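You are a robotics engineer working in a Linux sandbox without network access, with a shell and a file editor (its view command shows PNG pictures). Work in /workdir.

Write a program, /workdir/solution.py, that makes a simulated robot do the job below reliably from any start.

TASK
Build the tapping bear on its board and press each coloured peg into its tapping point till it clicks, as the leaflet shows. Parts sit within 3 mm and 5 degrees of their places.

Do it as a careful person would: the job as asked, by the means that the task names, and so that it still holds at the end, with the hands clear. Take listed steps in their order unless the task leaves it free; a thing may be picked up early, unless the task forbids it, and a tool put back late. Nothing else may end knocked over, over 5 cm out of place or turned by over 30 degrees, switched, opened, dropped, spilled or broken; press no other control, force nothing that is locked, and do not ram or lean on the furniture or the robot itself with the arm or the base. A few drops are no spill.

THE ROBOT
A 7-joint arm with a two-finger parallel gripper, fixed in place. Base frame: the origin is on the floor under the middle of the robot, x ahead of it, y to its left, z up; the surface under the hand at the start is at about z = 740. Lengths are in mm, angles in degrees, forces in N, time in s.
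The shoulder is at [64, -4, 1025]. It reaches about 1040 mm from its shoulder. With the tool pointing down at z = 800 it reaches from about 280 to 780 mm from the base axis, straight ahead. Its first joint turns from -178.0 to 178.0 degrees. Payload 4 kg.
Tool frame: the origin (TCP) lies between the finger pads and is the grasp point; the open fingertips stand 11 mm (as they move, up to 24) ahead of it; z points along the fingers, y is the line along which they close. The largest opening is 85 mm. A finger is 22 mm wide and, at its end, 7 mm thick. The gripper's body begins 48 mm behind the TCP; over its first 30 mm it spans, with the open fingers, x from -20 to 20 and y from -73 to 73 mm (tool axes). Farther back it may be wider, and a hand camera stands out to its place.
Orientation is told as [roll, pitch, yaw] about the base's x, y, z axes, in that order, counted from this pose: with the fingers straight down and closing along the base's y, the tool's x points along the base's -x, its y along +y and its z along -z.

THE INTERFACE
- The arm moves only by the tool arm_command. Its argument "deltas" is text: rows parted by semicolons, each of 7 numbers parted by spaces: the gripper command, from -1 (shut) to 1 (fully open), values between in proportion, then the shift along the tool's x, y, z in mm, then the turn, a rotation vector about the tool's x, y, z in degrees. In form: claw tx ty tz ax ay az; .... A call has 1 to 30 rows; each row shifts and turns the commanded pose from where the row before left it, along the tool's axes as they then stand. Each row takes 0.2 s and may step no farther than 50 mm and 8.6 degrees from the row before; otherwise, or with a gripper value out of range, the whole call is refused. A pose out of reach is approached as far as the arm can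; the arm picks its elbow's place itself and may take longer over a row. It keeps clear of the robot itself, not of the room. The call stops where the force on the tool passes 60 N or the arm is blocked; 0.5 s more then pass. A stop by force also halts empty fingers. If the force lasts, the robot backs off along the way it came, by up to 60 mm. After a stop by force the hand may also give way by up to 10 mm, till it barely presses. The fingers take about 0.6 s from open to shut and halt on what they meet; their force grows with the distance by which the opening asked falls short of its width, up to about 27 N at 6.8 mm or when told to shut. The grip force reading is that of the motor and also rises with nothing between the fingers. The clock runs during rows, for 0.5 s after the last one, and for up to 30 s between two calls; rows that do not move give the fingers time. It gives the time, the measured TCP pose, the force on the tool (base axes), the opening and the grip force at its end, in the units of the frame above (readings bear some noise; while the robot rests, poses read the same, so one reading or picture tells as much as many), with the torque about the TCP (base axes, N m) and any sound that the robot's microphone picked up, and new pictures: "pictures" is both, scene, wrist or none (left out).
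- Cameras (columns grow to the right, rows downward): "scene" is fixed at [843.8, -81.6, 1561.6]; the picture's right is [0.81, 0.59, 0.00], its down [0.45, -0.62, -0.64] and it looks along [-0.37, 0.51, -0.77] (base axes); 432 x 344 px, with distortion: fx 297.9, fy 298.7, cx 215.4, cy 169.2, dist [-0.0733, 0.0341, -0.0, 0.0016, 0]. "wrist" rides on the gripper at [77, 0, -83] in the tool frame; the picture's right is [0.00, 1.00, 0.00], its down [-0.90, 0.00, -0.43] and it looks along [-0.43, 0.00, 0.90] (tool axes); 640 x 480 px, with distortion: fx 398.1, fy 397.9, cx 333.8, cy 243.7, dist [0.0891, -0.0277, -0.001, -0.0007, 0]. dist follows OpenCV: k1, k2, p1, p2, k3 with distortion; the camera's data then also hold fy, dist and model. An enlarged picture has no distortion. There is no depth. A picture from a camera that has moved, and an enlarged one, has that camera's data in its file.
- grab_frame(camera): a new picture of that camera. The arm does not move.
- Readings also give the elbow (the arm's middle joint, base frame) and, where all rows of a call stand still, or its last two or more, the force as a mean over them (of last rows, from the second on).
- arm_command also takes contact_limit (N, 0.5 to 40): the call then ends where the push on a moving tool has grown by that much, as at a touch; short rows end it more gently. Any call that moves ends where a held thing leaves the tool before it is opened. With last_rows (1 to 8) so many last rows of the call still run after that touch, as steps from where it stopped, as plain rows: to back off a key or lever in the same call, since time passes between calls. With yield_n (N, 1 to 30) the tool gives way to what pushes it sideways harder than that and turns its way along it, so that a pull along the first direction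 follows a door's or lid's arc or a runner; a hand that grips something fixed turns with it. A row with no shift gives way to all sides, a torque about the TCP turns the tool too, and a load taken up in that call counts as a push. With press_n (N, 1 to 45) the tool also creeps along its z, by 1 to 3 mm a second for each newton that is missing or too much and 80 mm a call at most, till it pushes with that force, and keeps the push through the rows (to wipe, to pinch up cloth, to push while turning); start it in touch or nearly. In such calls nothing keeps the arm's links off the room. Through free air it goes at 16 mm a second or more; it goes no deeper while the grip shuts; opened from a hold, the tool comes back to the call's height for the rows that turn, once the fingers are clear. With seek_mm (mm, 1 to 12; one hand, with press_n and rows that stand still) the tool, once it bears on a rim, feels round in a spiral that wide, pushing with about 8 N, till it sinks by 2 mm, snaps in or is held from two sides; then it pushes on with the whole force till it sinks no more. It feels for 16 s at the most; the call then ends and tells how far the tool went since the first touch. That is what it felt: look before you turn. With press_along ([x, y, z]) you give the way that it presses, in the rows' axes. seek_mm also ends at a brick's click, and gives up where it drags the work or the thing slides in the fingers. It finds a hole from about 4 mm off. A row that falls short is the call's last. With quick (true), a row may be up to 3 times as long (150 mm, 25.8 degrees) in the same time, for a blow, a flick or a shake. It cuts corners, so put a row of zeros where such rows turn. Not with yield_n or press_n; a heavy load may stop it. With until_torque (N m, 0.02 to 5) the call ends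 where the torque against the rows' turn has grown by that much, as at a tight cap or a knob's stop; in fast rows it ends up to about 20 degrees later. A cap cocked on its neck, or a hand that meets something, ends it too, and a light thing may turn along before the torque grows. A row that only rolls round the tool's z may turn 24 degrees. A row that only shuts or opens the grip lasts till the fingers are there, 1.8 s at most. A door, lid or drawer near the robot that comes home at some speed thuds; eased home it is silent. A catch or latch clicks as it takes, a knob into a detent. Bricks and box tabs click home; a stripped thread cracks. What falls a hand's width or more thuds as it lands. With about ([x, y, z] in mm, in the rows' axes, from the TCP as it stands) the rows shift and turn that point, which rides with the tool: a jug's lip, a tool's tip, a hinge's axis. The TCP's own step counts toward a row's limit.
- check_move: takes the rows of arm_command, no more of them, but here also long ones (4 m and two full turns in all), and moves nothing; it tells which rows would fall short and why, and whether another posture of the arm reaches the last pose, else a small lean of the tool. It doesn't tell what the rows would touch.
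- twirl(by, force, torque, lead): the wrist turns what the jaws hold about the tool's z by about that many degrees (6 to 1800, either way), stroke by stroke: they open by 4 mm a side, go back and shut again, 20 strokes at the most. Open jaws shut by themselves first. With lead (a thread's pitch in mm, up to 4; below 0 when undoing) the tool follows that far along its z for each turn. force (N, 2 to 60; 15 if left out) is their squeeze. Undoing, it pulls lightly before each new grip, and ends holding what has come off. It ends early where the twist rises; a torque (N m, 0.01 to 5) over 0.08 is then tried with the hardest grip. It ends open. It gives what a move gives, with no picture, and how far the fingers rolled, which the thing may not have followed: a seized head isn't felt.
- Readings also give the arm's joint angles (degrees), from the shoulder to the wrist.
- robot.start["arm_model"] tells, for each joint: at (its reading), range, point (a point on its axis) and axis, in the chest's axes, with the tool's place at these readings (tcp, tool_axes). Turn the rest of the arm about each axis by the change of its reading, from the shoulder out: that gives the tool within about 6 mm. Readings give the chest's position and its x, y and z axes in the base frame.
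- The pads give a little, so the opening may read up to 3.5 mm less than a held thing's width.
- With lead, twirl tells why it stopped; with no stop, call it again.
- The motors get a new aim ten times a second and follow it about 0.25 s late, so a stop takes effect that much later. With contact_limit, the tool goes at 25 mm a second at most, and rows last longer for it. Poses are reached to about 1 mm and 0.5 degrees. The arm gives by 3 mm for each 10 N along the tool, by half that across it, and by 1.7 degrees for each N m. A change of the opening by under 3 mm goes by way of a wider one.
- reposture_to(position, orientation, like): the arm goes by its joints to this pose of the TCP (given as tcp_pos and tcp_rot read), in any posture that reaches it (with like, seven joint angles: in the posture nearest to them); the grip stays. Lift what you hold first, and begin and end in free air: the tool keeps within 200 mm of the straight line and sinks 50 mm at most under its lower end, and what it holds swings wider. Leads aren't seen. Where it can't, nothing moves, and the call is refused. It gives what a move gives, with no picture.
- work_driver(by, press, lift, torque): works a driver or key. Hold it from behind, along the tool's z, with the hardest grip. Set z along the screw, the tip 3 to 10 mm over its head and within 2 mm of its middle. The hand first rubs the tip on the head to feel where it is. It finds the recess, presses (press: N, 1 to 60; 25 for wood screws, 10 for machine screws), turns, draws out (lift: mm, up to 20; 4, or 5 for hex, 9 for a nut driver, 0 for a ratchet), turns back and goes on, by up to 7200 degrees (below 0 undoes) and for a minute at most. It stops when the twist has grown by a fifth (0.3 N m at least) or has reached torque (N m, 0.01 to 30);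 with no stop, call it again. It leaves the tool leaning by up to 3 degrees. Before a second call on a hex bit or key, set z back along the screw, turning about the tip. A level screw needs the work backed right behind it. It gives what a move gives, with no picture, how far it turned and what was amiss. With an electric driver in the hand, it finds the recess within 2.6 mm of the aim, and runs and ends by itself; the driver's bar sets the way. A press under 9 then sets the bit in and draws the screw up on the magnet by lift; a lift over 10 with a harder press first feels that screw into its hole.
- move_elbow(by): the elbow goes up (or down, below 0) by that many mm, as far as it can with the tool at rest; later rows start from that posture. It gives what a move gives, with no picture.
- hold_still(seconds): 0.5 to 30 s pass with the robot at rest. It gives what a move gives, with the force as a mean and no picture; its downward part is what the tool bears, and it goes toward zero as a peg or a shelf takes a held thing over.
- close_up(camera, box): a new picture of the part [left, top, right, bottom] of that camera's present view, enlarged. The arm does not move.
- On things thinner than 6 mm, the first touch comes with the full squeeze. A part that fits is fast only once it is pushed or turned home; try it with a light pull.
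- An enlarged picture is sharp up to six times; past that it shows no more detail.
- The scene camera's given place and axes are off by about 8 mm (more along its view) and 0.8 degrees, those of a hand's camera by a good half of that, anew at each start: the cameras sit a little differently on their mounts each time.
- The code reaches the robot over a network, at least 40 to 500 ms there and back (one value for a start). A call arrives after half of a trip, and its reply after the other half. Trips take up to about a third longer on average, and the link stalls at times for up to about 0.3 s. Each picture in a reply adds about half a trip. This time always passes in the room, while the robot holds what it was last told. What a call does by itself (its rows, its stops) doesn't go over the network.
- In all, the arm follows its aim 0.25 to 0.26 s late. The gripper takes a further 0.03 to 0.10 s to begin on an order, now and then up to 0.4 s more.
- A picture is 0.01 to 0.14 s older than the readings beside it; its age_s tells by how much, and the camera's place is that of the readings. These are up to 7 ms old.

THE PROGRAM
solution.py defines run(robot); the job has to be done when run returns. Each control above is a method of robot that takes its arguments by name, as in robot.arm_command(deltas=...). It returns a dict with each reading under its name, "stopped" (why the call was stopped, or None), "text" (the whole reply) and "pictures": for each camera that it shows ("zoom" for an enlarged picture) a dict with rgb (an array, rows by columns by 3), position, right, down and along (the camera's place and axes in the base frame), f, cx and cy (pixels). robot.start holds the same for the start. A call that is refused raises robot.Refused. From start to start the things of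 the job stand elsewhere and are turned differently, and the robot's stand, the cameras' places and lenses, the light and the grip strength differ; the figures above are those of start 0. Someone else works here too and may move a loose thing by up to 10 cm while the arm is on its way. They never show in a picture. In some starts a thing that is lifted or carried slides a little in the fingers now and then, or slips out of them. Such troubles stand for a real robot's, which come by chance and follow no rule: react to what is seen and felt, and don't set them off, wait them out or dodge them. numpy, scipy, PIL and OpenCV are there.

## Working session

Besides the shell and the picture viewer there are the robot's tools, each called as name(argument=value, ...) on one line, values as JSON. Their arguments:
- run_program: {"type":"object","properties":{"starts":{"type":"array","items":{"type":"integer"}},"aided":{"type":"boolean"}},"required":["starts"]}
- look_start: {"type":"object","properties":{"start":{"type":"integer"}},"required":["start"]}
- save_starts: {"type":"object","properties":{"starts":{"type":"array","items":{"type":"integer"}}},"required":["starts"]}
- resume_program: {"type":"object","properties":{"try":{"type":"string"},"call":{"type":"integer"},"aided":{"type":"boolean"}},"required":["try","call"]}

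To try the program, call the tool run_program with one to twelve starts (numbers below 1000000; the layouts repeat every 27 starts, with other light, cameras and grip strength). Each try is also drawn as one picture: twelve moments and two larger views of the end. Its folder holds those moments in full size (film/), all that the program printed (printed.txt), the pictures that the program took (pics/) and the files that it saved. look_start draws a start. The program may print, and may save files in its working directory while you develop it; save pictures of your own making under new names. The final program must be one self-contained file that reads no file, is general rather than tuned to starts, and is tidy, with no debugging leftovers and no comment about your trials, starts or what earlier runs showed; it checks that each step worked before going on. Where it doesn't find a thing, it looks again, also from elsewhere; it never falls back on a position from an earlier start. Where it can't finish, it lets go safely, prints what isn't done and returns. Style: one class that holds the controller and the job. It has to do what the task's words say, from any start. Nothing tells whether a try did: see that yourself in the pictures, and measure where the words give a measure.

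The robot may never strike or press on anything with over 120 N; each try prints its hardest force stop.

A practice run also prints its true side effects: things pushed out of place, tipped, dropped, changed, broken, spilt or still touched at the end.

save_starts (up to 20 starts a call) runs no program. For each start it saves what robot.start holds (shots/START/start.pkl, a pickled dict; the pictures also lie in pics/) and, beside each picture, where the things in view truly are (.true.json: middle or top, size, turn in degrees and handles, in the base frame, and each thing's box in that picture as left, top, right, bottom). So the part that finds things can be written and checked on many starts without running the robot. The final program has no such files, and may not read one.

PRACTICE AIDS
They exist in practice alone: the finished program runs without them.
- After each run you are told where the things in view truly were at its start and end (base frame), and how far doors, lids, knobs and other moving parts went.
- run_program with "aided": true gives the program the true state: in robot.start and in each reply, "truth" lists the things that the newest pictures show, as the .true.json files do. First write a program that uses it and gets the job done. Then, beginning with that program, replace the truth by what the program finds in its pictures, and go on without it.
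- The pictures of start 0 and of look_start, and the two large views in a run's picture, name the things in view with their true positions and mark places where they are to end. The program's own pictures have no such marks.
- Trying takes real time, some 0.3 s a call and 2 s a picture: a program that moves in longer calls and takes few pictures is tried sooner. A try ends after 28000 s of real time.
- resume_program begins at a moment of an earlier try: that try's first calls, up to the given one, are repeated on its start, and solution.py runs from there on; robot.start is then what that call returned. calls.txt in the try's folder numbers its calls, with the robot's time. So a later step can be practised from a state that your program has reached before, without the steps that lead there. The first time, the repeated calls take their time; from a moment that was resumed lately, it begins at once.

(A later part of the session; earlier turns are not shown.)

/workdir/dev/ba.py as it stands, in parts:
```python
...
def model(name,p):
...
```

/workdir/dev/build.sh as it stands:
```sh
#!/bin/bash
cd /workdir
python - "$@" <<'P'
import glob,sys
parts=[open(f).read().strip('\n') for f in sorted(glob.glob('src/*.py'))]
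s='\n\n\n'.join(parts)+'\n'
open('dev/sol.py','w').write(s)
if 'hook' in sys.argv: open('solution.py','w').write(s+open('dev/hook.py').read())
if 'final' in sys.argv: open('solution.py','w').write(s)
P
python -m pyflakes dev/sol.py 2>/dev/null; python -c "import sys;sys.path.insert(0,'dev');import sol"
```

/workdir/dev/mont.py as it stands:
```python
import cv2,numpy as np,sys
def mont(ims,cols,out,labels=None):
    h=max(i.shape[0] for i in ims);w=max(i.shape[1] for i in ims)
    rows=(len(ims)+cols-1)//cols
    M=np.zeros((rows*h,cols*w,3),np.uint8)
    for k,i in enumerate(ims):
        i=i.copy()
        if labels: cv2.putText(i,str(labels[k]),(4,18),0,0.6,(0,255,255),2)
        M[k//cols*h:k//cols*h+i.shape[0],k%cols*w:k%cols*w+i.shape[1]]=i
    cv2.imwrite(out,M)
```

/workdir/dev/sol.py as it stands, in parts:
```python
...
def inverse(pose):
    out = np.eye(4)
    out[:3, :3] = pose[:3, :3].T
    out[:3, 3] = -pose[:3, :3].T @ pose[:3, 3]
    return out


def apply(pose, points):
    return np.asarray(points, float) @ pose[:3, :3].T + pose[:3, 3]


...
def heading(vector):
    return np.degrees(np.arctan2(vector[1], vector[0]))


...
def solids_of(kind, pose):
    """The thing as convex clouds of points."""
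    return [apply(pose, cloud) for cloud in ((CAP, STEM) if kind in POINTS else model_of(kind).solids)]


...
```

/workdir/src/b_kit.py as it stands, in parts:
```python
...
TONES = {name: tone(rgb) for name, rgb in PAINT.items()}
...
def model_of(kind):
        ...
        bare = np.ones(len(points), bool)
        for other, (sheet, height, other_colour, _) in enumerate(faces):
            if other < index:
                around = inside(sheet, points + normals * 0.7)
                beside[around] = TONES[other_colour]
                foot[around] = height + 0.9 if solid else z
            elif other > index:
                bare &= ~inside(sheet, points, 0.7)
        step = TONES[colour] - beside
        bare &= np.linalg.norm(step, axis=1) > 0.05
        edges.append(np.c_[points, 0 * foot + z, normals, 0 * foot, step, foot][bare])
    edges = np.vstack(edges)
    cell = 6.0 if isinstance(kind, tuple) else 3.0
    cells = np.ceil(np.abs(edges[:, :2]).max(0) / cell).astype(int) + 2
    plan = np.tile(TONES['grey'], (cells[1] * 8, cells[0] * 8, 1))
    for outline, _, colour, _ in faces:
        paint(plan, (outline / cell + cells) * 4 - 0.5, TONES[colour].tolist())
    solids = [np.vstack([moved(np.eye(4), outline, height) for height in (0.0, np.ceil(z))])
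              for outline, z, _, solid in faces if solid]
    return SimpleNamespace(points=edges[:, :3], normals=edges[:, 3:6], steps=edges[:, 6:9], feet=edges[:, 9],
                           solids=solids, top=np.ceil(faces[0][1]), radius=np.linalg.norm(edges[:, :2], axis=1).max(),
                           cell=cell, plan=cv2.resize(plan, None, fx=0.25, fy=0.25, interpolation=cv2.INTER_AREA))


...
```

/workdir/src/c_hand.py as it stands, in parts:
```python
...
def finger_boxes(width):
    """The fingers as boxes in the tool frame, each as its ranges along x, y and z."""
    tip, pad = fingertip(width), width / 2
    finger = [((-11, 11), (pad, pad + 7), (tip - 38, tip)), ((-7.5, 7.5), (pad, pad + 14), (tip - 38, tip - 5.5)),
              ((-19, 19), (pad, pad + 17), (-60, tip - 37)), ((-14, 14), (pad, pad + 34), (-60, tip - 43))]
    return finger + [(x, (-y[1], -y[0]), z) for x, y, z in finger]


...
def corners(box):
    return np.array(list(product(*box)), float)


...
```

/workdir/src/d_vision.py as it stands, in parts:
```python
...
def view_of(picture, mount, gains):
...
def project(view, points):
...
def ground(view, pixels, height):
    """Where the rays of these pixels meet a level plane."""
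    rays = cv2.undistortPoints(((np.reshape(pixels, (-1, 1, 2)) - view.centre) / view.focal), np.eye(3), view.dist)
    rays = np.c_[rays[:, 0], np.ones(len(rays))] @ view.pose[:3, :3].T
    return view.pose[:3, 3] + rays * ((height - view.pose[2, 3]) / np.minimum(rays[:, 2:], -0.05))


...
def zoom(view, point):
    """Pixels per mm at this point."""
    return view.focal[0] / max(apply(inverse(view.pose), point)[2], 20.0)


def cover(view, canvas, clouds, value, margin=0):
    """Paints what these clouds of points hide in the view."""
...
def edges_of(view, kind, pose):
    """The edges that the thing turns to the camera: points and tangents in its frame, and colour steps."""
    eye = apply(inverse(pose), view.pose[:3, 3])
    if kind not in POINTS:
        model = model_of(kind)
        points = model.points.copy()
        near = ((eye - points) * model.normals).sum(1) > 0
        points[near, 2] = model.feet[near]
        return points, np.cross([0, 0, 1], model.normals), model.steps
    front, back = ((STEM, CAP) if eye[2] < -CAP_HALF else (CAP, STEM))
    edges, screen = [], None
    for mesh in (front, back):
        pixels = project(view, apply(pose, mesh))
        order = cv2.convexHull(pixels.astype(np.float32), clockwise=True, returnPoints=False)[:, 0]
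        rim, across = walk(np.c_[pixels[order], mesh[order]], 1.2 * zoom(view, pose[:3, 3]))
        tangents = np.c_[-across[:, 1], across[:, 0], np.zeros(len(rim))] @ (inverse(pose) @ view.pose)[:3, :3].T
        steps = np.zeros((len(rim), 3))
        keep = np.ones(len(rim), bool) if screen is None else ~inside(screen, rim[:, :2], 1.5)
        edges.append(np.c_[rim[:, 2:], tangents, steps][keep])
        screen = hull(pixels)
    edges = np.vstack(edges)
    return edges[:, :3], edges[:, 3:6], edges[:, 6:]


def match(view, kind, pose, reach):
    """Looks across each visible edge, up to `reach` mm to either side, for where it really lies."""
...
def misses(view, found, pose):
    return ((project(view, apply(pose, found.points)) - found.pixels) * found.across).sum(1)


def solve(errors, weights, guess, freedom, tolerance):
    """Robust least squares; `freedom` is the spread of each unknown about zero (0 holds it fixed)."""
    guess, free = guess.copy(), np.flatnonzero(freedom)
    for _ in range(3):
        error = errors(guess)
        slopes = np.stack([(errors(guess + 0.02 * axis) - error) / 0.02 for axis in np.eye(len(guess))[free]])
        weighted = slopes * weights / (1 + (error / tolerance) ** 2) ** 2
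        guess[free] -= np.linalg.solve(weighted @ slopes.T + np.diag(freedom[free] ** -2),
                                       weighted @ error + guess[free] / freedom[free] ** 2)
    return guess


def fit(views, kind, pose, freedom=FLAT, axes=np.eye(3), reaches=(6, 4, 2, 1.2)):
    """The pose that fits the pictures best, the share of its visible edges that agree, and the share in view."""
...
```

```bash
cd /workdir && cut -c1-260 runs/010_start3/log.txt | sed -n '1,75p'; grep -c . runs/010_start3/log.txt
```

```text
> unwind
  # 1 arm 2  t=1.0 [172.5, 410.4, 1071.0] [0.1, 0.0, 0.0] F [0.8, -0.5, -0.5] w 85.0 q [74, 16, -1, 83, 0, 81, 105] 
  # 2 rep 1 {'position': [179.68834170836453, 433.79107973666515, 1080.0], 'orientation': [0, 0, -105.42484157225749], 'like': [74.57515842774254, 20, 0, 80, 0, 80, 0]} t=7.1 [179.8, 433.9, 1080.5] [-0.1, 0.0, -105.5] F [-0.7, 0.5, -0.2] w 85.0 q [74, 19, 0, 7
> find_board
  > spot_board view 1300 [30. 30.  0.  0.  0. 30.]
  < spot_board {kind=() pose=[447.7 469.4 740.0 yaw -41.2 lean 0.0] share=1.00 support=0.92} cpu 2.8
  # 3 arm 9  t=12.5 [426.2, 443.9, 1033.0] [-0.2, 25.0, -129.5] F [0.0, -0.6, 0.0] w 85.0 q [55, 21, 6, 89, -4, 46, 4] 
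  > spot_board view3 450 [30. 30. 15. 10. 10. 30.]
  < spot_board {kind=() pose=[456.5 456.0 737.0 yaw -40.8 lean 0.2] share=0.97 support=0.97} cpu 0.3
> calibrate
  # 4 arm 7  t=15.0 [337.1, 318.0, 907.6] [0.2, 15.0, -131.0] F [-0.2, 0.4, 0.4] w 85.0 q [53, 16, 5, 119, -3, 30, 3] 
  # 5 arm 16  t=19.1 [388.3, 432.3, 880.0] [0.0, 14.9, -41.9] F [-0.5, -0.6, 0.8] w 85.0 q [31, 43, -24, 80, 2, 59, 88] 
  # 6 arm 14  t=22.7 [361.6, 505.8, 933.8] [-0.1, 25.1, -120.7] F [0.5, -0.9, -0.3] w 85.0 q [63, 28, 6, 97, -7, 30, 6] 
  # 7 arm 5  t=24.5 [448.8, 446.3, 904.9] [-0.2, 9.9, -131.0] F [-0.6, -0.6, -0.4] w 85.0 q [54, 38, 9, 80, -8, 53, 6] 
  # 8 arm 5  t=26.4 [518.8, 370.9, 934.3] [0.3, 25.0, -141.1] F [-0.1, 0.3, 0.5] w 85.0 q [46, 29, 10, 96, -10, 31, 8] 
  # 9 arm 14  t=30.0 [445.7, 386.3, 878.1] [-0.1, 15.1, 139.5] F [0.1, -0.3, 0.1] w 85.0 q [77, 46, 43, 82, -17, 61, -76] 
mount [-3.53  1.85 -2.34] [ 0.14 -0.2   0.31] [452.2 458.3 739.6 yaw -41.2 lean 0.0] [1.09 1.   1.02]
> survey
  # 10 arm 2  t=31.4 [445.7, 386.3, 878.3] [-0.1, 15.1, 139.5] F [0.0, 0.3, -0.4] w 85.0 q [77, 46, 43, 82, -17, 61, -76] 
  # 11 arm 12  t=34.6 [628.0, 85.7, 1008.9] [-0.3, 24.7, -171.8] F [-0.9, -0.4, -0.6] w 85.0 q [26, 23, 25, 92, -17, 43, 14] 
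  # 12 arm 7  t=36.8 [479.5, 203.4, 1014.3] [0.2, 25.2, -153.6] F [-0.2, -0.3, 0.9] w 85.0 q [42, 8, 19, 111, -5, 37, 6] 
  # 13 arm 7  t=38.9 [336.1, 328.4, 1008.4] [0.1, 24.7, -130.1] F [0.7, 0.3, 0.0] w 85.0 q [56, 3, 6, 116, -1, 36, 1] 
  # 14 arm 7  t=41.1 [199.9, 451.4, 1014.6] [0.1, 25.1, -107.3] F [0.5, -0.5, -0.3] w 85.0 q [67, 9, -6, 109, 2, 37, -2] 
  # 15 arm 7  t=43.3 [58.3, 582.1, 1012.2] [-0.1, 25.2, -89.8] F [-0.3, 0.0, -0.2] w 85.0 q [84, 23, -9, 90, 6, 42, -4] 
  # 16 arm 8  t=45.7 [203.7, 753.0, 1010.4] [0.2, 25.0, -100.7] F [0.2, -0.2, -0.5] w 85.0 q [78, 50, -5, 41, 5, 64, -2] 
  # 17 arm 7  t=47.9 [349.2, 626.1, 1013.9] [-0.1, 25.0, -114.7] F [-0.1, -0.4, 0.4] w 85.0 q [64, 37, -2, 66, 1, 53, 0] 
  # 18 arm 7  t=50.2 [488.8, 501.0, 1012.2] [0.0, 24.7, -130.7] F [-0.2, 0.1, -0.6] w 85.0 q [50, 33, 2, 73, -1, 50, 1] 
  # 19 arm 7  t=52.6 [631.5, 375.1, 1009.2] [0.0, 25.2, -146.6] F [0.1, 0.9, 0.5] w 85.0 q [36, 36, 5, 68, -4, 51, 3] 
  # 20 arm 7  t=54.9 [778.3, 249.0, 1013.4] [0.1, 25.0, -160.8] F [-0.2, 0.2, 1.0] w 85.0 q [22, 48, 8, 43, -7, 63, 3] 
    {kind=arm pose=[608.2 236.4 740.0 yaw -73.8 lean 0.0] share=1.00 support=0.98 merit=0.98}
    {kind=block pose=[534.3 173.9 740.0 yaw 135.0 lean 0.0] share=1.00 support=0.97 merit=0.97}
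    {kind=arm pose=[283.5 586.1 740.0 yaw 96.0 lean 0.0] share=1.00 support=0.96 merit=0.96}
    {kind=leg pose=[120.2 571.7 740.0 yaw 85.5 lean 0.0] share=1.00 support=0.96 merit=0.96}
    {kind=leg pose=[213.6 509.4 740.0 yaw -123.7 lean 0.0] share=1.00 support=0.94 merit=0.94}
    {kind=head pose=[341.3 708.9 740.0 yaw -45.7 lean 0.0] share=1.00 support=0.86 merit=0.86}
    {kind=body pose=[679.7 347.1 740.0 yaw -141.1 lean 0.0] share=1.00 support=0.84 merit=0.84}
    {kind=pink pose=[621.0 49.2 760.0 yaw 0.0 lean 0.0] share=1.00 support=0.86 score=0.92 merit=0.86}
    {kind=blue pose=[650.1 136.4 760.0 yaw 0.0 lean 0.0] share=1.00 support=0.91 score=0.88 merit=0.85}
    {kind=purple pose=[570.4 329.6 760.0 yaw 0.0 lean 0.0] share=1.00 support=0.94 score=0.86 merit=0.84}
    {kind=yellow pose=[582.3 36.9 760.0 yaw 0.0 lean 0.0] share=1.00 support=0.81 score=0.91 merit=0.84}
    {kind=orange pose=[497.4 109.3 760.0 yaw 0.0 lean 0.0] share=1.00 support=0.93 score=0.85 merit=0.83}
    {kind=green pose=[757.2 181.0 760.0 yaw 0.0 lean 0.0] share=1.00 support=0.88 score=0.84 merit=0.80}
    {kind=red pose=[412.3 218.7 760.0 yaw 0.0 lean 0.0] share=1.00 support=0.83 score=0.85 merit=0.69}
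    {kind=white pose=[535.9 77.3 760.0 yaw 0.0 lean 0.0] share=1.00 support=0.55 score=0.82 merit=0.57}
> do_step 0
  > inspect body [415.1 415.5 753.6 yaw -41.2 lean 0.0]
    # 21 arm 2  t=85.9 [778.2, 249.0, 1013.5] [0.1, 25.0, -160.8] F [0.9, 1.1, 0.2] w 85.0 q [22, 48, 8, 44, -7, 63, 3] 
    # 22 arm 7  t=88.0 [682.0, 303.3, 891.4] [0.0, 24.9, -154.2] F [0.0, -0.5, 0.7] w 85.0 q [30, 44, 6, 77, -8, 35, 6] 
    # 23 arm 5  t=89.8 [616.8, 357.5, 892.2] [-0.1, 25.0, -147.1] F [0.2, 0.1, 0.8] w 85.0 q [35, 40, 4, 84, -6, 31, 5] 
  < inspect {kind=body pose=[679.9 346.7 740.0 yaw -141.1 lean 0.0] share=1.00 support=0.92 merit=0.92} cpu 0.6
  > plan {kind=body pose=[679.9 346.7 740.0 yaw -141.1 lean 0.0] share=1.00 support=0.92 merit=0.92} 0
  < plan ({kind=body pose=[-4.4 7.1 37.6 yaw -180.0 lean 172.0] width=59.80 cost=0.28}, array(1, 4, 4), True) cpu 0.4
  > pick {kind=body pose=[679.9 346.7 740.0 yaw -141.1 lean 0.0] share=1.00 support=0.92 merit=0.92} {kind=body pose=[-4.4 7.1 37.6 yaw -180.0 lean 172.0] width=59.80 cost=0.28}
    # 24 arm 5  t=92.5 [675.5, 352.5, 822.9] [0.0, 8.0, -141.2] F [-0.1, -0.2, -0.6] w 69.3 q [30, 61, 3, 47, -5, 64, 12] 
    > lower [674.4 351.5 785.8 yaw 38.9 lean 172.0] 4.00
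      # 25 arm 9 {'contact_limit': 4.0} t=95.0 [676.0, 352.5, 785.8] [0.0, 8.0, -141.2] F [0.0, -0.1, -0.2] w 69.3 q [30, 64, 3, 49, -5, 60, 12] 
    < lower 0.00 cpu 0.0
    > lower [674.4 351.5 777.8 yaw 38.9 lean 172.0] 4.00
      # 26 arm 3 {'contact_limit': 4.0} t=96.2 [673.7, 351.8, 777.0] [0.0, 8.0, -141.2] F [-0.4, 0.4, 0.3] w 69.3 q [30, 64, 3, 50, -5, 58, 12] 
    < lower 0.00 cpu 0.0
    # 27 arm 2  t=98.0 [674.0, 351.6, 777.5] [-0.1, 8.0, -141.2] F [0.6, -0.4, -0.3] w 59.8 q [30, 64, 3, 50, -5, 58, 12] 
    # 28 arm 5  t=99.6 [674.1, 351.2, 803.2] [-0.1, 8.0, -141.2] F [0.0, 0.0, -1.6] w 59.8 q [30, 62, 3, 49, -5, 61, 12] 
    > check_hold view28
    < check_hold {kind=body pose=[679.5 346.5 765.5 yaw -141.0 lean 0.4] share=0.76 support=0.93} cpu 0.0
    held [-4.01  7.06 37.45] [-0.21 -8.14 -0.5 ]
  > mount_part 0 [415.1 415.5 753.6 yaw -41.2 lean 0.0]
    > aim 0 [415.1 415.5 753.6 yaw -41.2 lean 0.0] 30
      # 29 arm 17  t=103.8 [410.4, 408.1, 819.6] [-0.4, 7.9, -41.2] F [0.9, -0.3, -1.4] w 59.8 q [31, 48, -25, 83, 13, 53, 83] 
      > check_hold view29
      < check_hold {kind=body pose=[415.0 413.9 782.4 yaw -41.0 lean 0.5] share=0.75 support=0.99} cpu 0.0
      held [-4.79  7.64 36.89] [-0.24 -8.14 -0.83]
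    < aim [415.4 415.4 753.6 yaw -41.1 lean 0.0] cpu 0.1
    board [452.5 458.3 739.6 yaw -41.1 lean 0.0]
    > lower [411.0 409.8 808.9 yaw 138.7 lean 171.8] 5.00
      # 30 arm 4 {'contact_limit': 5.0} t=105.4 [411.2, 409.7, 809.1] [-0.9, 8.2, -41.4] F [0.6, 0.2, -2.0] w 59.8 q [31, 49, -24, 83, 13, 53, 83] 
315
```

```bash
cd /workdir && grep -E "contact_limit|held|< aim|board \[|^ *!|< inspect" runs/010_start3/log.txt | sed -E "s/q \[[-0-9, ]*\]//; s/\{'contact_limit': ([0-9.]*)\}/cl\1/" | cut -c1-230 | sed -n '7,90p'
```

```text
    board [452.5 458.3 739.6 yaw -41.1 lean 0.0]
      # 30 arm 4 cl5.0 t=105.4 [411.2, 409.7, 809.1] [-0.9, 8.2, -41.4] F [0.6, 0.2, -2.0] w 59.8  
      # 31 arm 6 cl7.0 t=107.2 [410.7, 409.7, 792.7] [-1.0, 8.2, -41.4] F [-0.2, -0.1, -0.2] w 59.8  ["stopped in row 6: the force on the tool changed by as much as was asked; the commanded pose now lies on the row's line, as far 
  < inspect {kind=head pose=[341.8 708.4 740.0 yaw -45.7 lean 0.0] share=1.00 support=0.94 merit=0.94} cpu 0.7
      # 38 arm 9 cl4.0 t=123.0 [325.3, 689.7, 789.9] [-0.1, 16.2, -60.7] F [-0.2, -0.5, -0.6] w 50.6  
      # 39 arm 3 cl4.0 t=124.2 [325.3, 686.6, 781.6] [-0.2, 16.2, -60.7] F [-0.7, 0.1, 0.2] w 50.6  
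    held [-2.27 25.41 43.66] [-13.9  -17.22   0.64]
      held [-3.48 25.18 43.86] [-13.09 -18.58   1.  ]
    < aim [501.3 513.1 753.6 yaw -41.6 lean 0.0] cpu 0.1
    board [451.6 457.1 739.6 yaw -41.6 lean 0.0]
      # 43 arm 4 cl5.0 t=132.8 [485.5, 490.0, 814.1] [0.9, 18.5, -54.6] F [0.1, -0.8, -2.6] w 42.0  
      # 44 arm 6 cl7.0 t=134.6 [486.1, 490.5, 796.5] [1.3, 19.1, -54.4] F [0.5, 0.3, 2.7] w 42.0  
  < inspect {kind=arm pose=[608.3 236.1 740.0 yaw -73.9 lean 0.0] share=1.00 support=0.99 merit=0.99} cpu 0.7
      # 51 arm 9 cl4.0 t=152.8 [608.4, 235.6, 774.1] [0.0, -0.1, -74.1] F [-0.3, -0.1, -0.6] w 45.3  
      # 52 arm 3 cl4.0 t=154.1 [608.3, 235.8, 766.6] [0.0, -0.1, -74.1] F [0.5, 0.5, 0.4] w 45.3  
    held [-0.55  0.69 27.36] [-0.22 -1.18  0.17]
      held [-0.31  0.61 27.32] [-0.38 -1.08 -0.17]
    < aim [501.6 375.1 753.6 yaw -65.9 lean 0.0] cpu 0.1
    board [451.6 458.4 739.6 yaw -41.0 lean 0.0]
      # 56 arm 4 cl5.0 t=162.1 [501.5, 374.5, 799.2] [0.3, 1.1, -66.1] F [-0.4, -0.5, 0.0] w 36.0  
      # 57 arm 6 cl7.0 t=164.0 [501.4, 373.9, 781.0] [-0.2, 0.9, -66.1] F [0.9, 0.0, 4.1] w 36.0  
  < inspect {kind=arm pose=[283.7 585.9 740.0 yaw 96.1 lean 0.0] share=1.00 support=0.99 merit=0.99} cpu 0.8
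      # 64 arm 9 cl4.0 t=178.2 [283.6, 586.0, 773.0] [0.0, 0.1, -83.5] F [0.7, -0.4, -0.6] w 45.1  
      # 65 arm 3 cl4.0 t=179.5 [284.0, 585.4, 766.9] [0.0, 0.1, -83.5] F [0.6, -0.7, 0.0] w 45.1  
    held [-0.32  0.62 27.55] [-179.8     0.68    0.36]
      held [-0.89  0.13 27.83] [-179.84    1.17    0.14]
    < aim [363.8 495.8 753.6 yaw 163.3 lean 0.0] cpu 0.1
    board [452.9 456.9 739.6 yaw -41.6 lean 0.0]
      # 69 arm 4 cl5.0 t=187.1 [362.0, 495.3, 799.1] [0.2, -1.2, -16.3] F [0.2, 1.0, -0.4] w 36.0  
      # 70 arm 5 cl7.0 t=188.7 [362.2, 496.3, 781.7] [0.2, -1.1, -16.3] F [-0.4, -1.2, 1.7] w 36.0  
  < inspect {kind=leg pose=[213.9 509.2 740.0 yaw -123.5 lean 0.0] share=1.00 support=0.98 merit=0.98} cpu 0.7
      # 77 arm 9 cl4.0 t=203.9 [203.9, 494.2, 771.2] [0.0, 0.0, -123.6] F [-0.5, -0.5, -0.4] w 58.6  
      # 78 arm 3 cl4.0 t=205.1 [204.4, 495.3, 764.0] [0.0, 0.1, -123.6] F [0.2, 0.0, -0.3] w 58.6  
    held [16.71  0.73 23.94] [-0.12 -0.01 -0.42]
      held [16.28  0.87 24.  ] [-0.13  0.01 -0.55]
    < aim [436.6 319.1 753.6 yaw -75.6 lean 0.0] cpu 0.1
    board [452.3 458.8 739.6 yaw -41.0 lean 0.0]
      # 82 arm 4 cl5.0 t=214.3 [440.8, 304.1, 795.1] [-0.7, -0.1, -75.5] F [0.1, 0.9, 0.0] w 50.0  
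      # 83 arm 5 cl7.0 t=216.0 [439.7, 303.7, 778.5] [-0.8, -0.1, -75.5] F [-0.6, -0.1, 0.9] w 50.0  ["stopped in row 5: the force on the tool changed by as much as was asked; the commanded pose now lies on the row's line, as far 
  < inspect {kind=leg pose=[120.4 571.5 740.0 yaw 85.5 lean 0.0] share=1.00 support=0.97 merit=0.97} cpu 0.7
      # 90 arm 9 cl4.0 t=229.9 [122.7, 588.8, 772.8] [-0.2, -0.1, -94.3] F [-0.1, -0.2, -0.3] w 58.4  
      # 91 arm 3 cl4.0 t=231.2 [121.4, 588.6, 764.0] [0.2, 0.0, -93.7] F [0.3, -0.3, 0.1] w 58.4  
    held [-18.25   0.27  24.65] [-179.22    0.79    0.13]
      held [-19.09   0.04  24.82] [-179.46    1.31   -0.04]
    < aim [318.4 423.7 753.6 yaw 173.5 lean 0.0] cpu 0.1
    board [454.7 458.4 739.6 yaw -41.1 lean 0.0]
      # 95 arm 4 cl5.0 t=239.6 [299.5, 425.6, 795.0] [0.0, -1.2, -5.7] F [0.7, 0.3, -0.1] w 49.7  
      # 96 arm 5 cl7.0 t=240.8 [299.7, 427.2, 791.6] [0.0, -1.2, -5.8] F [-1.0, 0.1, 2.8] w 49.7  ["stopped in row 3: the force on the tool changed by as much as was asked; the commanded pose now lies on the row's line, as far alo
  < inspect {kind=red pose=[413.1 218.5 760.0 yaw 0.0 lean 0.0] share=1.00 support=0.93 score=0.91 merit=0.88} cpu 2.0
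  ! pick ValueError('Integers to negative integer powers are not allowed.')
! do_step ValueError('Integers to negative integer powers are not allowed.')
```

View /workdir/runs/010_start3/film.png

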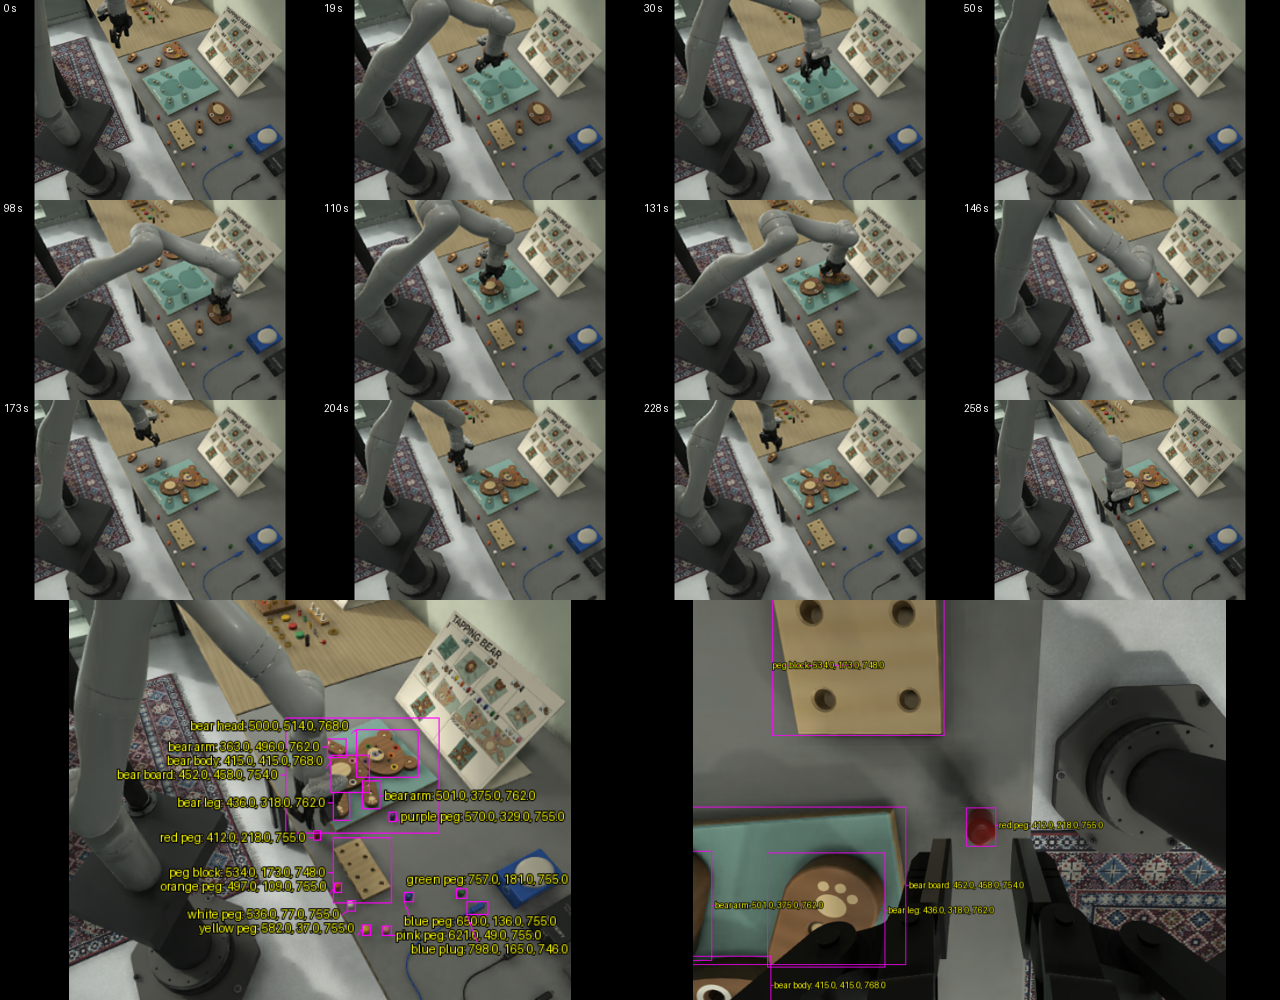

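```bash
cd /workdir && cat > dev/rv.py <<'E'
from off import *
def load(run):
    out={}
    with open(f'runs/{run}/views.pkl','rb') as f:
        while True:
            try: d=pickle.load(f)
            except EOFError: break
            out[d['n']]=SimpleNamespace(**d)
    return out
def vw(d):
    pic=dict(d.pic);pic['rgb']=cv2.imdecode(pic['rgb'],1)
    v=view_of(pic,d.mount,d.gains)
    cover(v,v.free,[apply(d.tool,corners(b)) for b in finger_boxes(d.width)],0,4)
    return v
def canvas(v,S=1):
    im=np.ascontiguousarray(v.rgb[:,:,::-1].clip(0,255).astype(np.uint8));e=cv2.morphologyEx(v.free,cv2.MORPH_GRADIENT,np.ones((2,2),np.uint8))>0;im[e]=(0,0,200)
    return cv2.resize(im,None,fx=S,fy=S)
def dots(im,v,k,pose,S=1,good=(0,255,0)):
    m=match(v,k,pose,1.2)
    if not m: return im
    e=misses(v,m,pose);ok=np.abs(e)<max(.9*zoom(v,pose[:3,3]),1.1)
    for u,o,w in zip(project(v,apply(pose,m.points)),ok,m.weights):
        cv2.circle(im,tuple(np.round((u+.5)*S-.5).astype(int)),1,(255,0,255) if w<.5 else good if o else (0,0,255),-1)
    return im
if __name__=='__main__':
    V=load(sys.argv[1]);ims=[];ns=[int(a) for a in sys.argv[2:]]
    for n in ns:
        d=V[n];v=vw(d);im=canvas(v)
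        if d.held:
            dots(im,v,d.held.kind,d.tool@d.held.pose,good=(255,255,0))
            cover(v,v.free,solids_of(d.held.kind,d.tool@d.held.pose),0,5)
        if d.board is not None: dots(im,v,d.built,d.board)
        for t in d.loose: dots(im,v,t.kind,t.pose)
        ims.append(im)
    mont(ims,min(len(ims),3 if len(ims)!=4 else 2),'dev/m1.png',ns)
E
grep -A1 "> aim" runs/010_start3/log.txt | grep -o "# [0-9]*" | tr '\n' ' '; python dev/rv.py 010_start3 29 42 55 68 81 94
```

```text
# 29 # 42 # 55 # 68 # 81 # 94 
```

View /workdir/dev/m1.png

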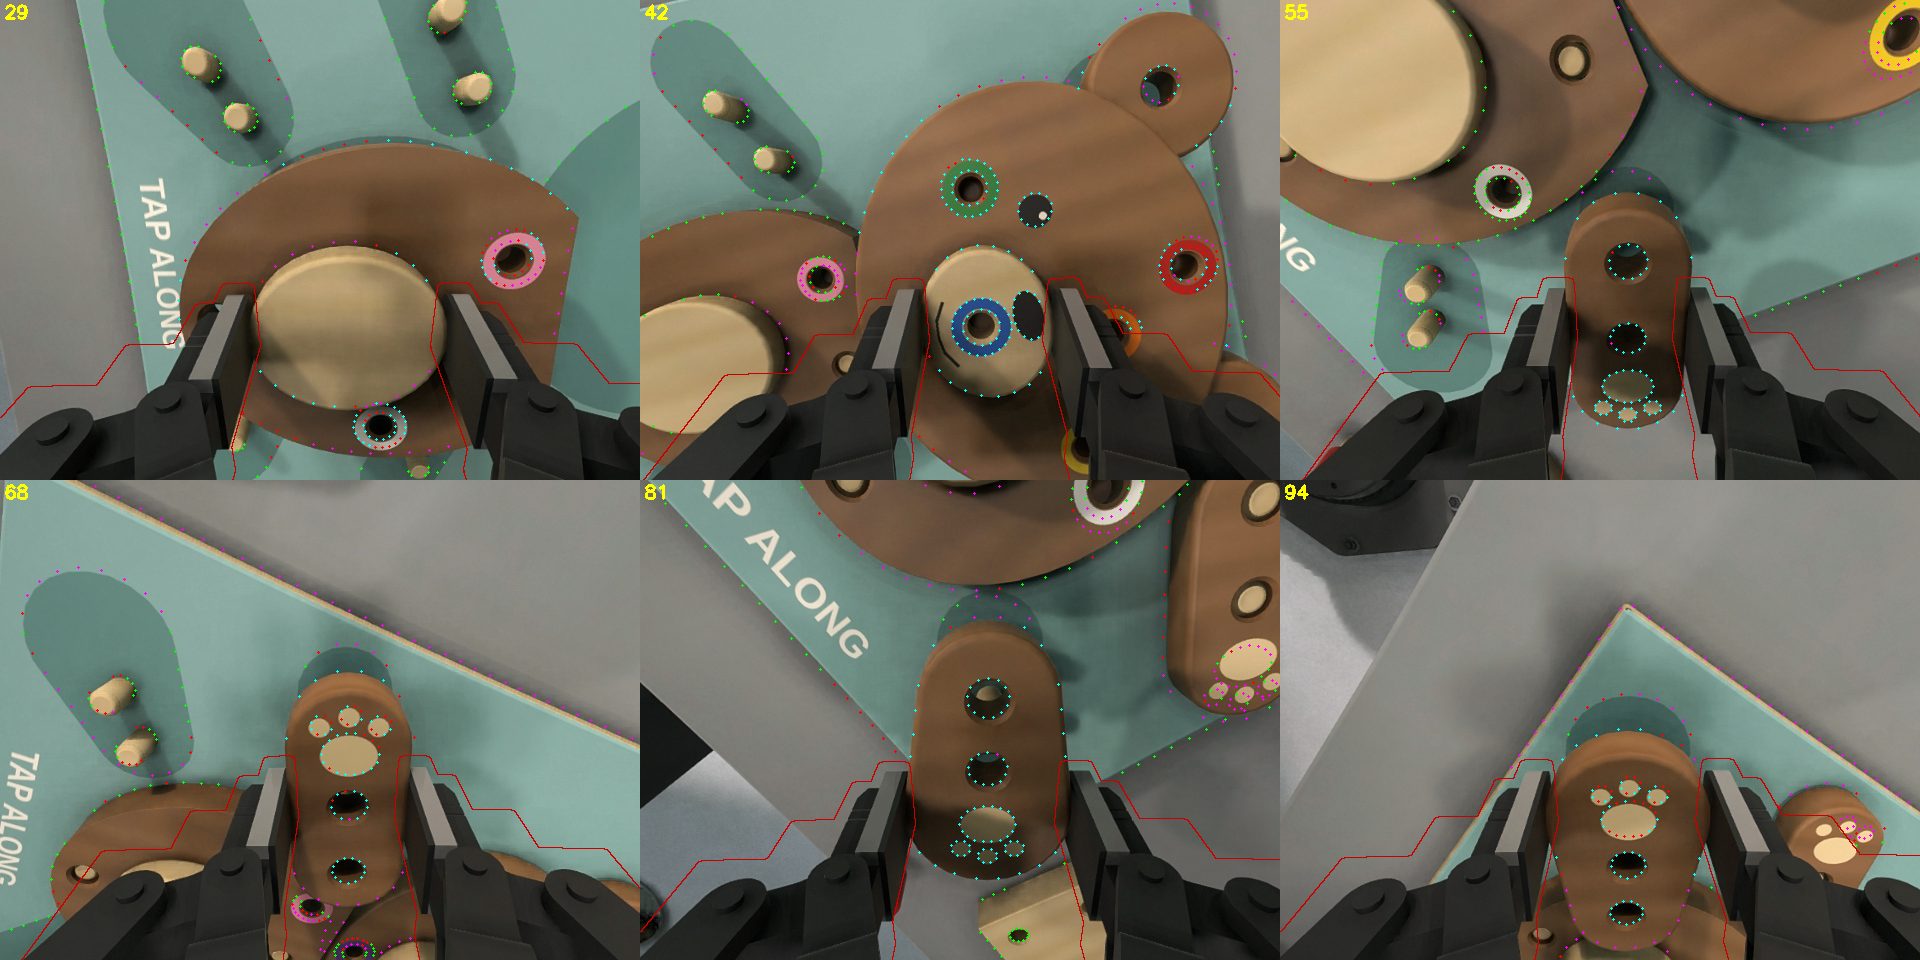

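```bash
cd /workdir && python - <<'E'
s=open('src/b_kit.py').read()
s=s.replace("""        step = TONES[colour] - beside
        bare &= np.linalg.norm(step, axis=1) > 0.05
        edges.append(np.c_[points, 0 * foot + z, normals, 0 * foot, step, foot][bare])
""","""        step, wall = TONES[colour] - beside, TONES['cream' if colour == 'teal' else colour] - beside
        bare &= np.linalg.norm(step, axis=1) > 0.05
        edges.append(np.c_[points, 0 * foot + z, step, points, foot, wall, normals, 0 * foot][bare])
""")
s=s.replace("""    return SimpleNamespace(points=edges[:, :3], normals=edges[:, 3:6], steps=edges[:, 6:9], feet=edges[:, 9],
                           solids=solids, top=np.ceil(faces[0][1]), radius=np.linalg.norm(edges[:, :2], axis=1).max(),
                           cell=cell, plan=""","""    return SimpleNamespace(tops=edges[:, :6], feet=edges[:, 6:12], normals=edges[:, 12:], solids=solids, cell=cell,
                           top=np.ceil(faces[0][1]), radius=np.linalg.norm(edges[:, :2], axis=1).max(),
                           plan=""")
open('src/b_kit.py','w').write(s)
s=open('src/d_vision.py').read()
s=s.replace("""        points = model.points.copy()
        near = ((eye - points) * model.normals).sum(1) > 0
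        points[near, 2] = model.feet[near]
        return points, np.cross([0, 0, 1], model.normals), model.steps
""","""        near = ((eye - model.tops[:, :3]) * model.normals).sum(1, keepdims=True) > 0
        edges = np.where(near, model.feet, model.tops)
        return edges[:, :3], np.cross([0, 0, 1], model.normals), edges[:, 3:]
""").replace("freedom[free] ** -2","freedom[free] ** -2.0")
open('src/d_vision.py','w').write(s)
E
dev/build.sh hook; cat > dev/t11.py <<'E'
from rv import *
V=load('010_start3');B=V[22].board
ims=[]
for n,d in V.items():
    v=vw(d);m=inverse(d.tool)@v.told
    if n==3: m0=m
    dm=inverse(m0)@m
    if n<22 and n>9: continue
    if d.held:
        f=fit([v],d.held.kind,d.tool@d.held.pose,np.array([2,1,2,2,4,3.]),d.tool[:3,:3])
        cover(v,v.free,solids_of(d.held.kind,f.pose),0,5)
    f2=fit([v],d.built,B,np.array([1.5,1.5,0,0,0,.5]),reaches=(4,2,1.2))
    f3=fit([v],d.built,B,np.array([1.5,1.5,2,0,0,.5]),reaches=(4,2,1.2))
    c=apply(inverse(B),ground(v,v.centre,760)[0])
    print(n,dm[:3,3],np.degrees(cv2.Rodrigues(dm[:3,:3])[0].ravel()),'|',apply(f2.pose,c)-apply(B,c),round(heading(f2.pose[:,0]),2),round(f2.support,2),round(f2.share,2),apply(f3.pose,c)-apply(B,c))
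    if n in(29,42,55,68,81,94):
        im=canvas(v);dots(im,v,d.built,f2.pose);dots(im,vw(d),d.held.kind,f.pose,good=(255,255,0));ims.append(im)
mont(ims,3,'dev/m1.png')
E
python dev/t11.py
```

```text
3 [0. 0. 0.] [0. 0. 0.] | [ 4.09 -2.17  0.  ] -40.81 0.79 0.97 [ 4.22 -2.36 -2.53]
4 [ 0.08  0.03 -0.3 ] [ 0.04 -0.03 -0.04] | [ 3.72 -1.38  0.  ] -40.86 0.69 0.43 [ 4.42 -2.02 -2.98]
5 [0.13 1.8  0.03] [0.1  0.04 0.04] | [1.97 3.37 0.  ] -40.95 0.57 0.64 [ 2.35  3.7  -2.54]
6 [ 0.1  -0.22 -0.14] [-0.01 -0.02  0.01] | [ 4.2  -1.38  0.  ] -40.83 0.68 0.71 [ 4.64 -1.54 -2.1 ]
7 [-0.35  0.4  -0.18] [0.01 0.02 0.  ] | [ 3.62 -1.47  0.  ] -40.71 0.61 0.72 [ 3.51 -2.61 -2.82]
8 [-0.25 -0.13  0.1 ] [-0.02  0.01  0.02] | [ 3.56 -2.93  0.  ] -40.83 0.6 0.72 [ 3.34 -2.86 -2.79]
9 [-1.44  0.62  0.  ] [0.03 0.11 0.01] | [-2.01 -3.64  0.  ] -40.7 0.64 0.65 [-2.27 -3.93 -2.25]
22 [-0.36 -0.05  0.24] [0.05 0.02 0.03] | [-0.95  1.92  0.  ] -40.94 0.92 0.04 [-0.79  2.04 -0.07]
23 [0.14 0.01 0.1 ] [ 0.04 -0.03 -0.02] | [-0.52  0.07  0.  ] -41.17 0.99 0.22 [-0.41 -0.03  0.39]
24 [ 0.    0.17 -0.05] [-0.01 -0.06 -0.04] | [-1.54  1.09  0.  ] -41.16 0.94 0.03 [-1.14  0.43  1.21]
28 [-0.35  0.23  0.07] [ 0.03 -0.04 -0.01] | [-1.59  1.52  0.  ] -41.13 0.94 0.03 [-0.93  0.74  1.48]
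29 [ 0.21  1.58 -0.05] [ 0.14 -0.04 -0.01] | [ 0.27 -0.1   0.  ] -41.11 0.92 0.22 [ 0.29 -0.05  0.36]
35 [0.02 0.54 0.15] [ 0.03 -0.03 -0.01] | [ 0.49 -0.84  0.  ] -41.15 1.0 0.11 [ 0.27 -0.83  0.42]
36 [ 0.23  0.46 -0.36] [0.07 0.01 0.01] | [ 2.05 -1.11  0.  ] -41.27 1.0 0.02 [ 1.23 -0.84  1.34]
37 [ 0.34  1.51 -0.11] [ 0.16  0.01 -0.06] | [0. 0. 0.] -41.15 0.0 0.0 [0. 0. 0.]
41 [ 0.22  1.37 -0.17] [ 0.18 -0.02 -0.05] | [0. 0. 0.] -41.15 0.0 0.0 [0. 0. 0.]
42 [0.02 1.38 0.  ] [ 0.15  0.   -0.01] | [-0.27 -1.41  0.  ] -41.56 0.94 0.18 [-0.12 -1.17  0.56]
48 [-0.22  0.16  0.04] [ 0.03 -0.01  0.03] | [-0.3  0.9  0. ] -41.08 0.9 0.21 [-0.14  0.69  0.58]
49 [-0.58  0.09 -0.19] [-0.01  0.03 -0.02] | [-0.96  1.9   0.  ] -41.05 0.88 0.05 [-0.94  1.71  0.32]
50 [0.32 1.38 0.03] [ 0.07 -0.01 -0.02] | [0. 0. 0.] -41.15 0.0 0.0 [0. 0. 0.]
54 [0.41 1.24 0.07] [ 0.09 -0.08 -0.01] | [0. 0. 0.] -41.15 0.0 0.0 [0. 0. 0.]
55 [0.04 1.11 0.25] [ 0.07  0.03 -0.03] | [-0.53  0.14  0.  ] -41.04 0.89 0.2 [-0.57  0.24  0.43]
61 [ 0.33  0.24 -0.11] [ 0.05 -0.04  0.  ] | [ 1.1 -0.2  0. ] -41.22 0.89 0.34 [0.7  0.15 1.1 ]
62 [0.1  0.57 0.02] [ 0.03 -0.07 -0.01] | [ 1.12 -0.74  0.  ] -41.17 0.96 0.09 [ 1.35 -1.06 -0.76]
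63 [0.27 1.01 0.18] [ 0.06 -0.03 -0.  ] | [ 1.55 -2.23  0.  ] -41.12 0.94 0.03 [ 1.2  -1.04  1.25]
67 [0.3  1.02 0.08] [ 0.03 -0.06 -0.06] | [ 1.83 -2.04  0.  ] -41.07 1.0 0.02 [ 0.53 -0.95  1.76]
68 [-0.56  1.9   0.68] [ 0.16  0.11 -0.03] | [ 0.27 -0.42  0.  ] -41.12 0.81 0.18 [ 0.22 -0.33  0.4 ]
74 [ 0.3   0.33 -0.05] [ 0.04 -0.03  0.01] | [1.18 0.86 0.  ] -41.42 0.92 0.22 [0.85 0.67 1.17]
75 [ 0.33  0.55 -0.1 ] [ 0.05 -0.03 -0.01] | [1.81 0.24 0.  ] -41.28 0.97 0.1 [1.48 0.3  0.53]
76 [ 0.03  0.4  -0.52] [ 0.07 -0.01 -0.02] | [ 1.83 -0.69  0.  ] -41.23 1.0 0.04 [ 1.8  -1.5  -0.83]
80 [ 0.28  0.38 -0.38] [ 0.01 -0.03 -0.02] | [ 2.06 -1.66  0.  ] -41.21 1.0 0.03 [ 2.07 -3.12 -1.35]
81 [0.36 1.02 0.07] [ 0.1  -0.02 -0.03] | [0.42 0.41 0.  ] -41.0 0.96 0.13 [0.4  0.41 0.02]
87 [ 0.33  0.29 -0.16] [0.09 0.01 0.02] | [ 1.81 -0.28  0.  ] -41.25 0.91 0.04 [ 1.73 -0.27  0.12]
88 [0.27 0.77 0.02] [ 0.13 -0.02 -0.  ] | [0. 0. 0.] -41.15 0.0 0.0 [0. 0. 0.]
89 [0.39 0.97 0.02] [ 0.07 -0.   -0.07] | [0. 0. 0.] -41.15 0.0 0.0 [0. 0. 0.]
93 [0.08 0.97 0.09] [ 0.11 -0.03 -0.01] | [0. 0. 0.] -41.15 0.0 0.0 [0. 0. 0.]
94 [-0.57  1.86  0.44] [0.1  0.1  0.01] | [ 0.32 -0.31  0.  ] -41.1 0.61 0.07 [ 0.01 -0.44  1.98]
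100 [-0.35  0.31 -0.36] [ 0.    0.02 -0.01] | [0.77 0.85 0.  ] -41.15 1.0 0.01 [0.68 0.79 0.43]
101 [-0.3   0.18 -0.43] [ 0.02 -0.02  0.01] | [-0.09  1.79  0.  ] -41.1 1.0 0.03 [-0.01  1.28  1.4 ]
102 [-1.44  0.5  -0.35] [0.03 0.06 0.01] | [0.49 1.44 0.  ] -41.08 0.96 0.11 [0.56 1.2  0.28]
```

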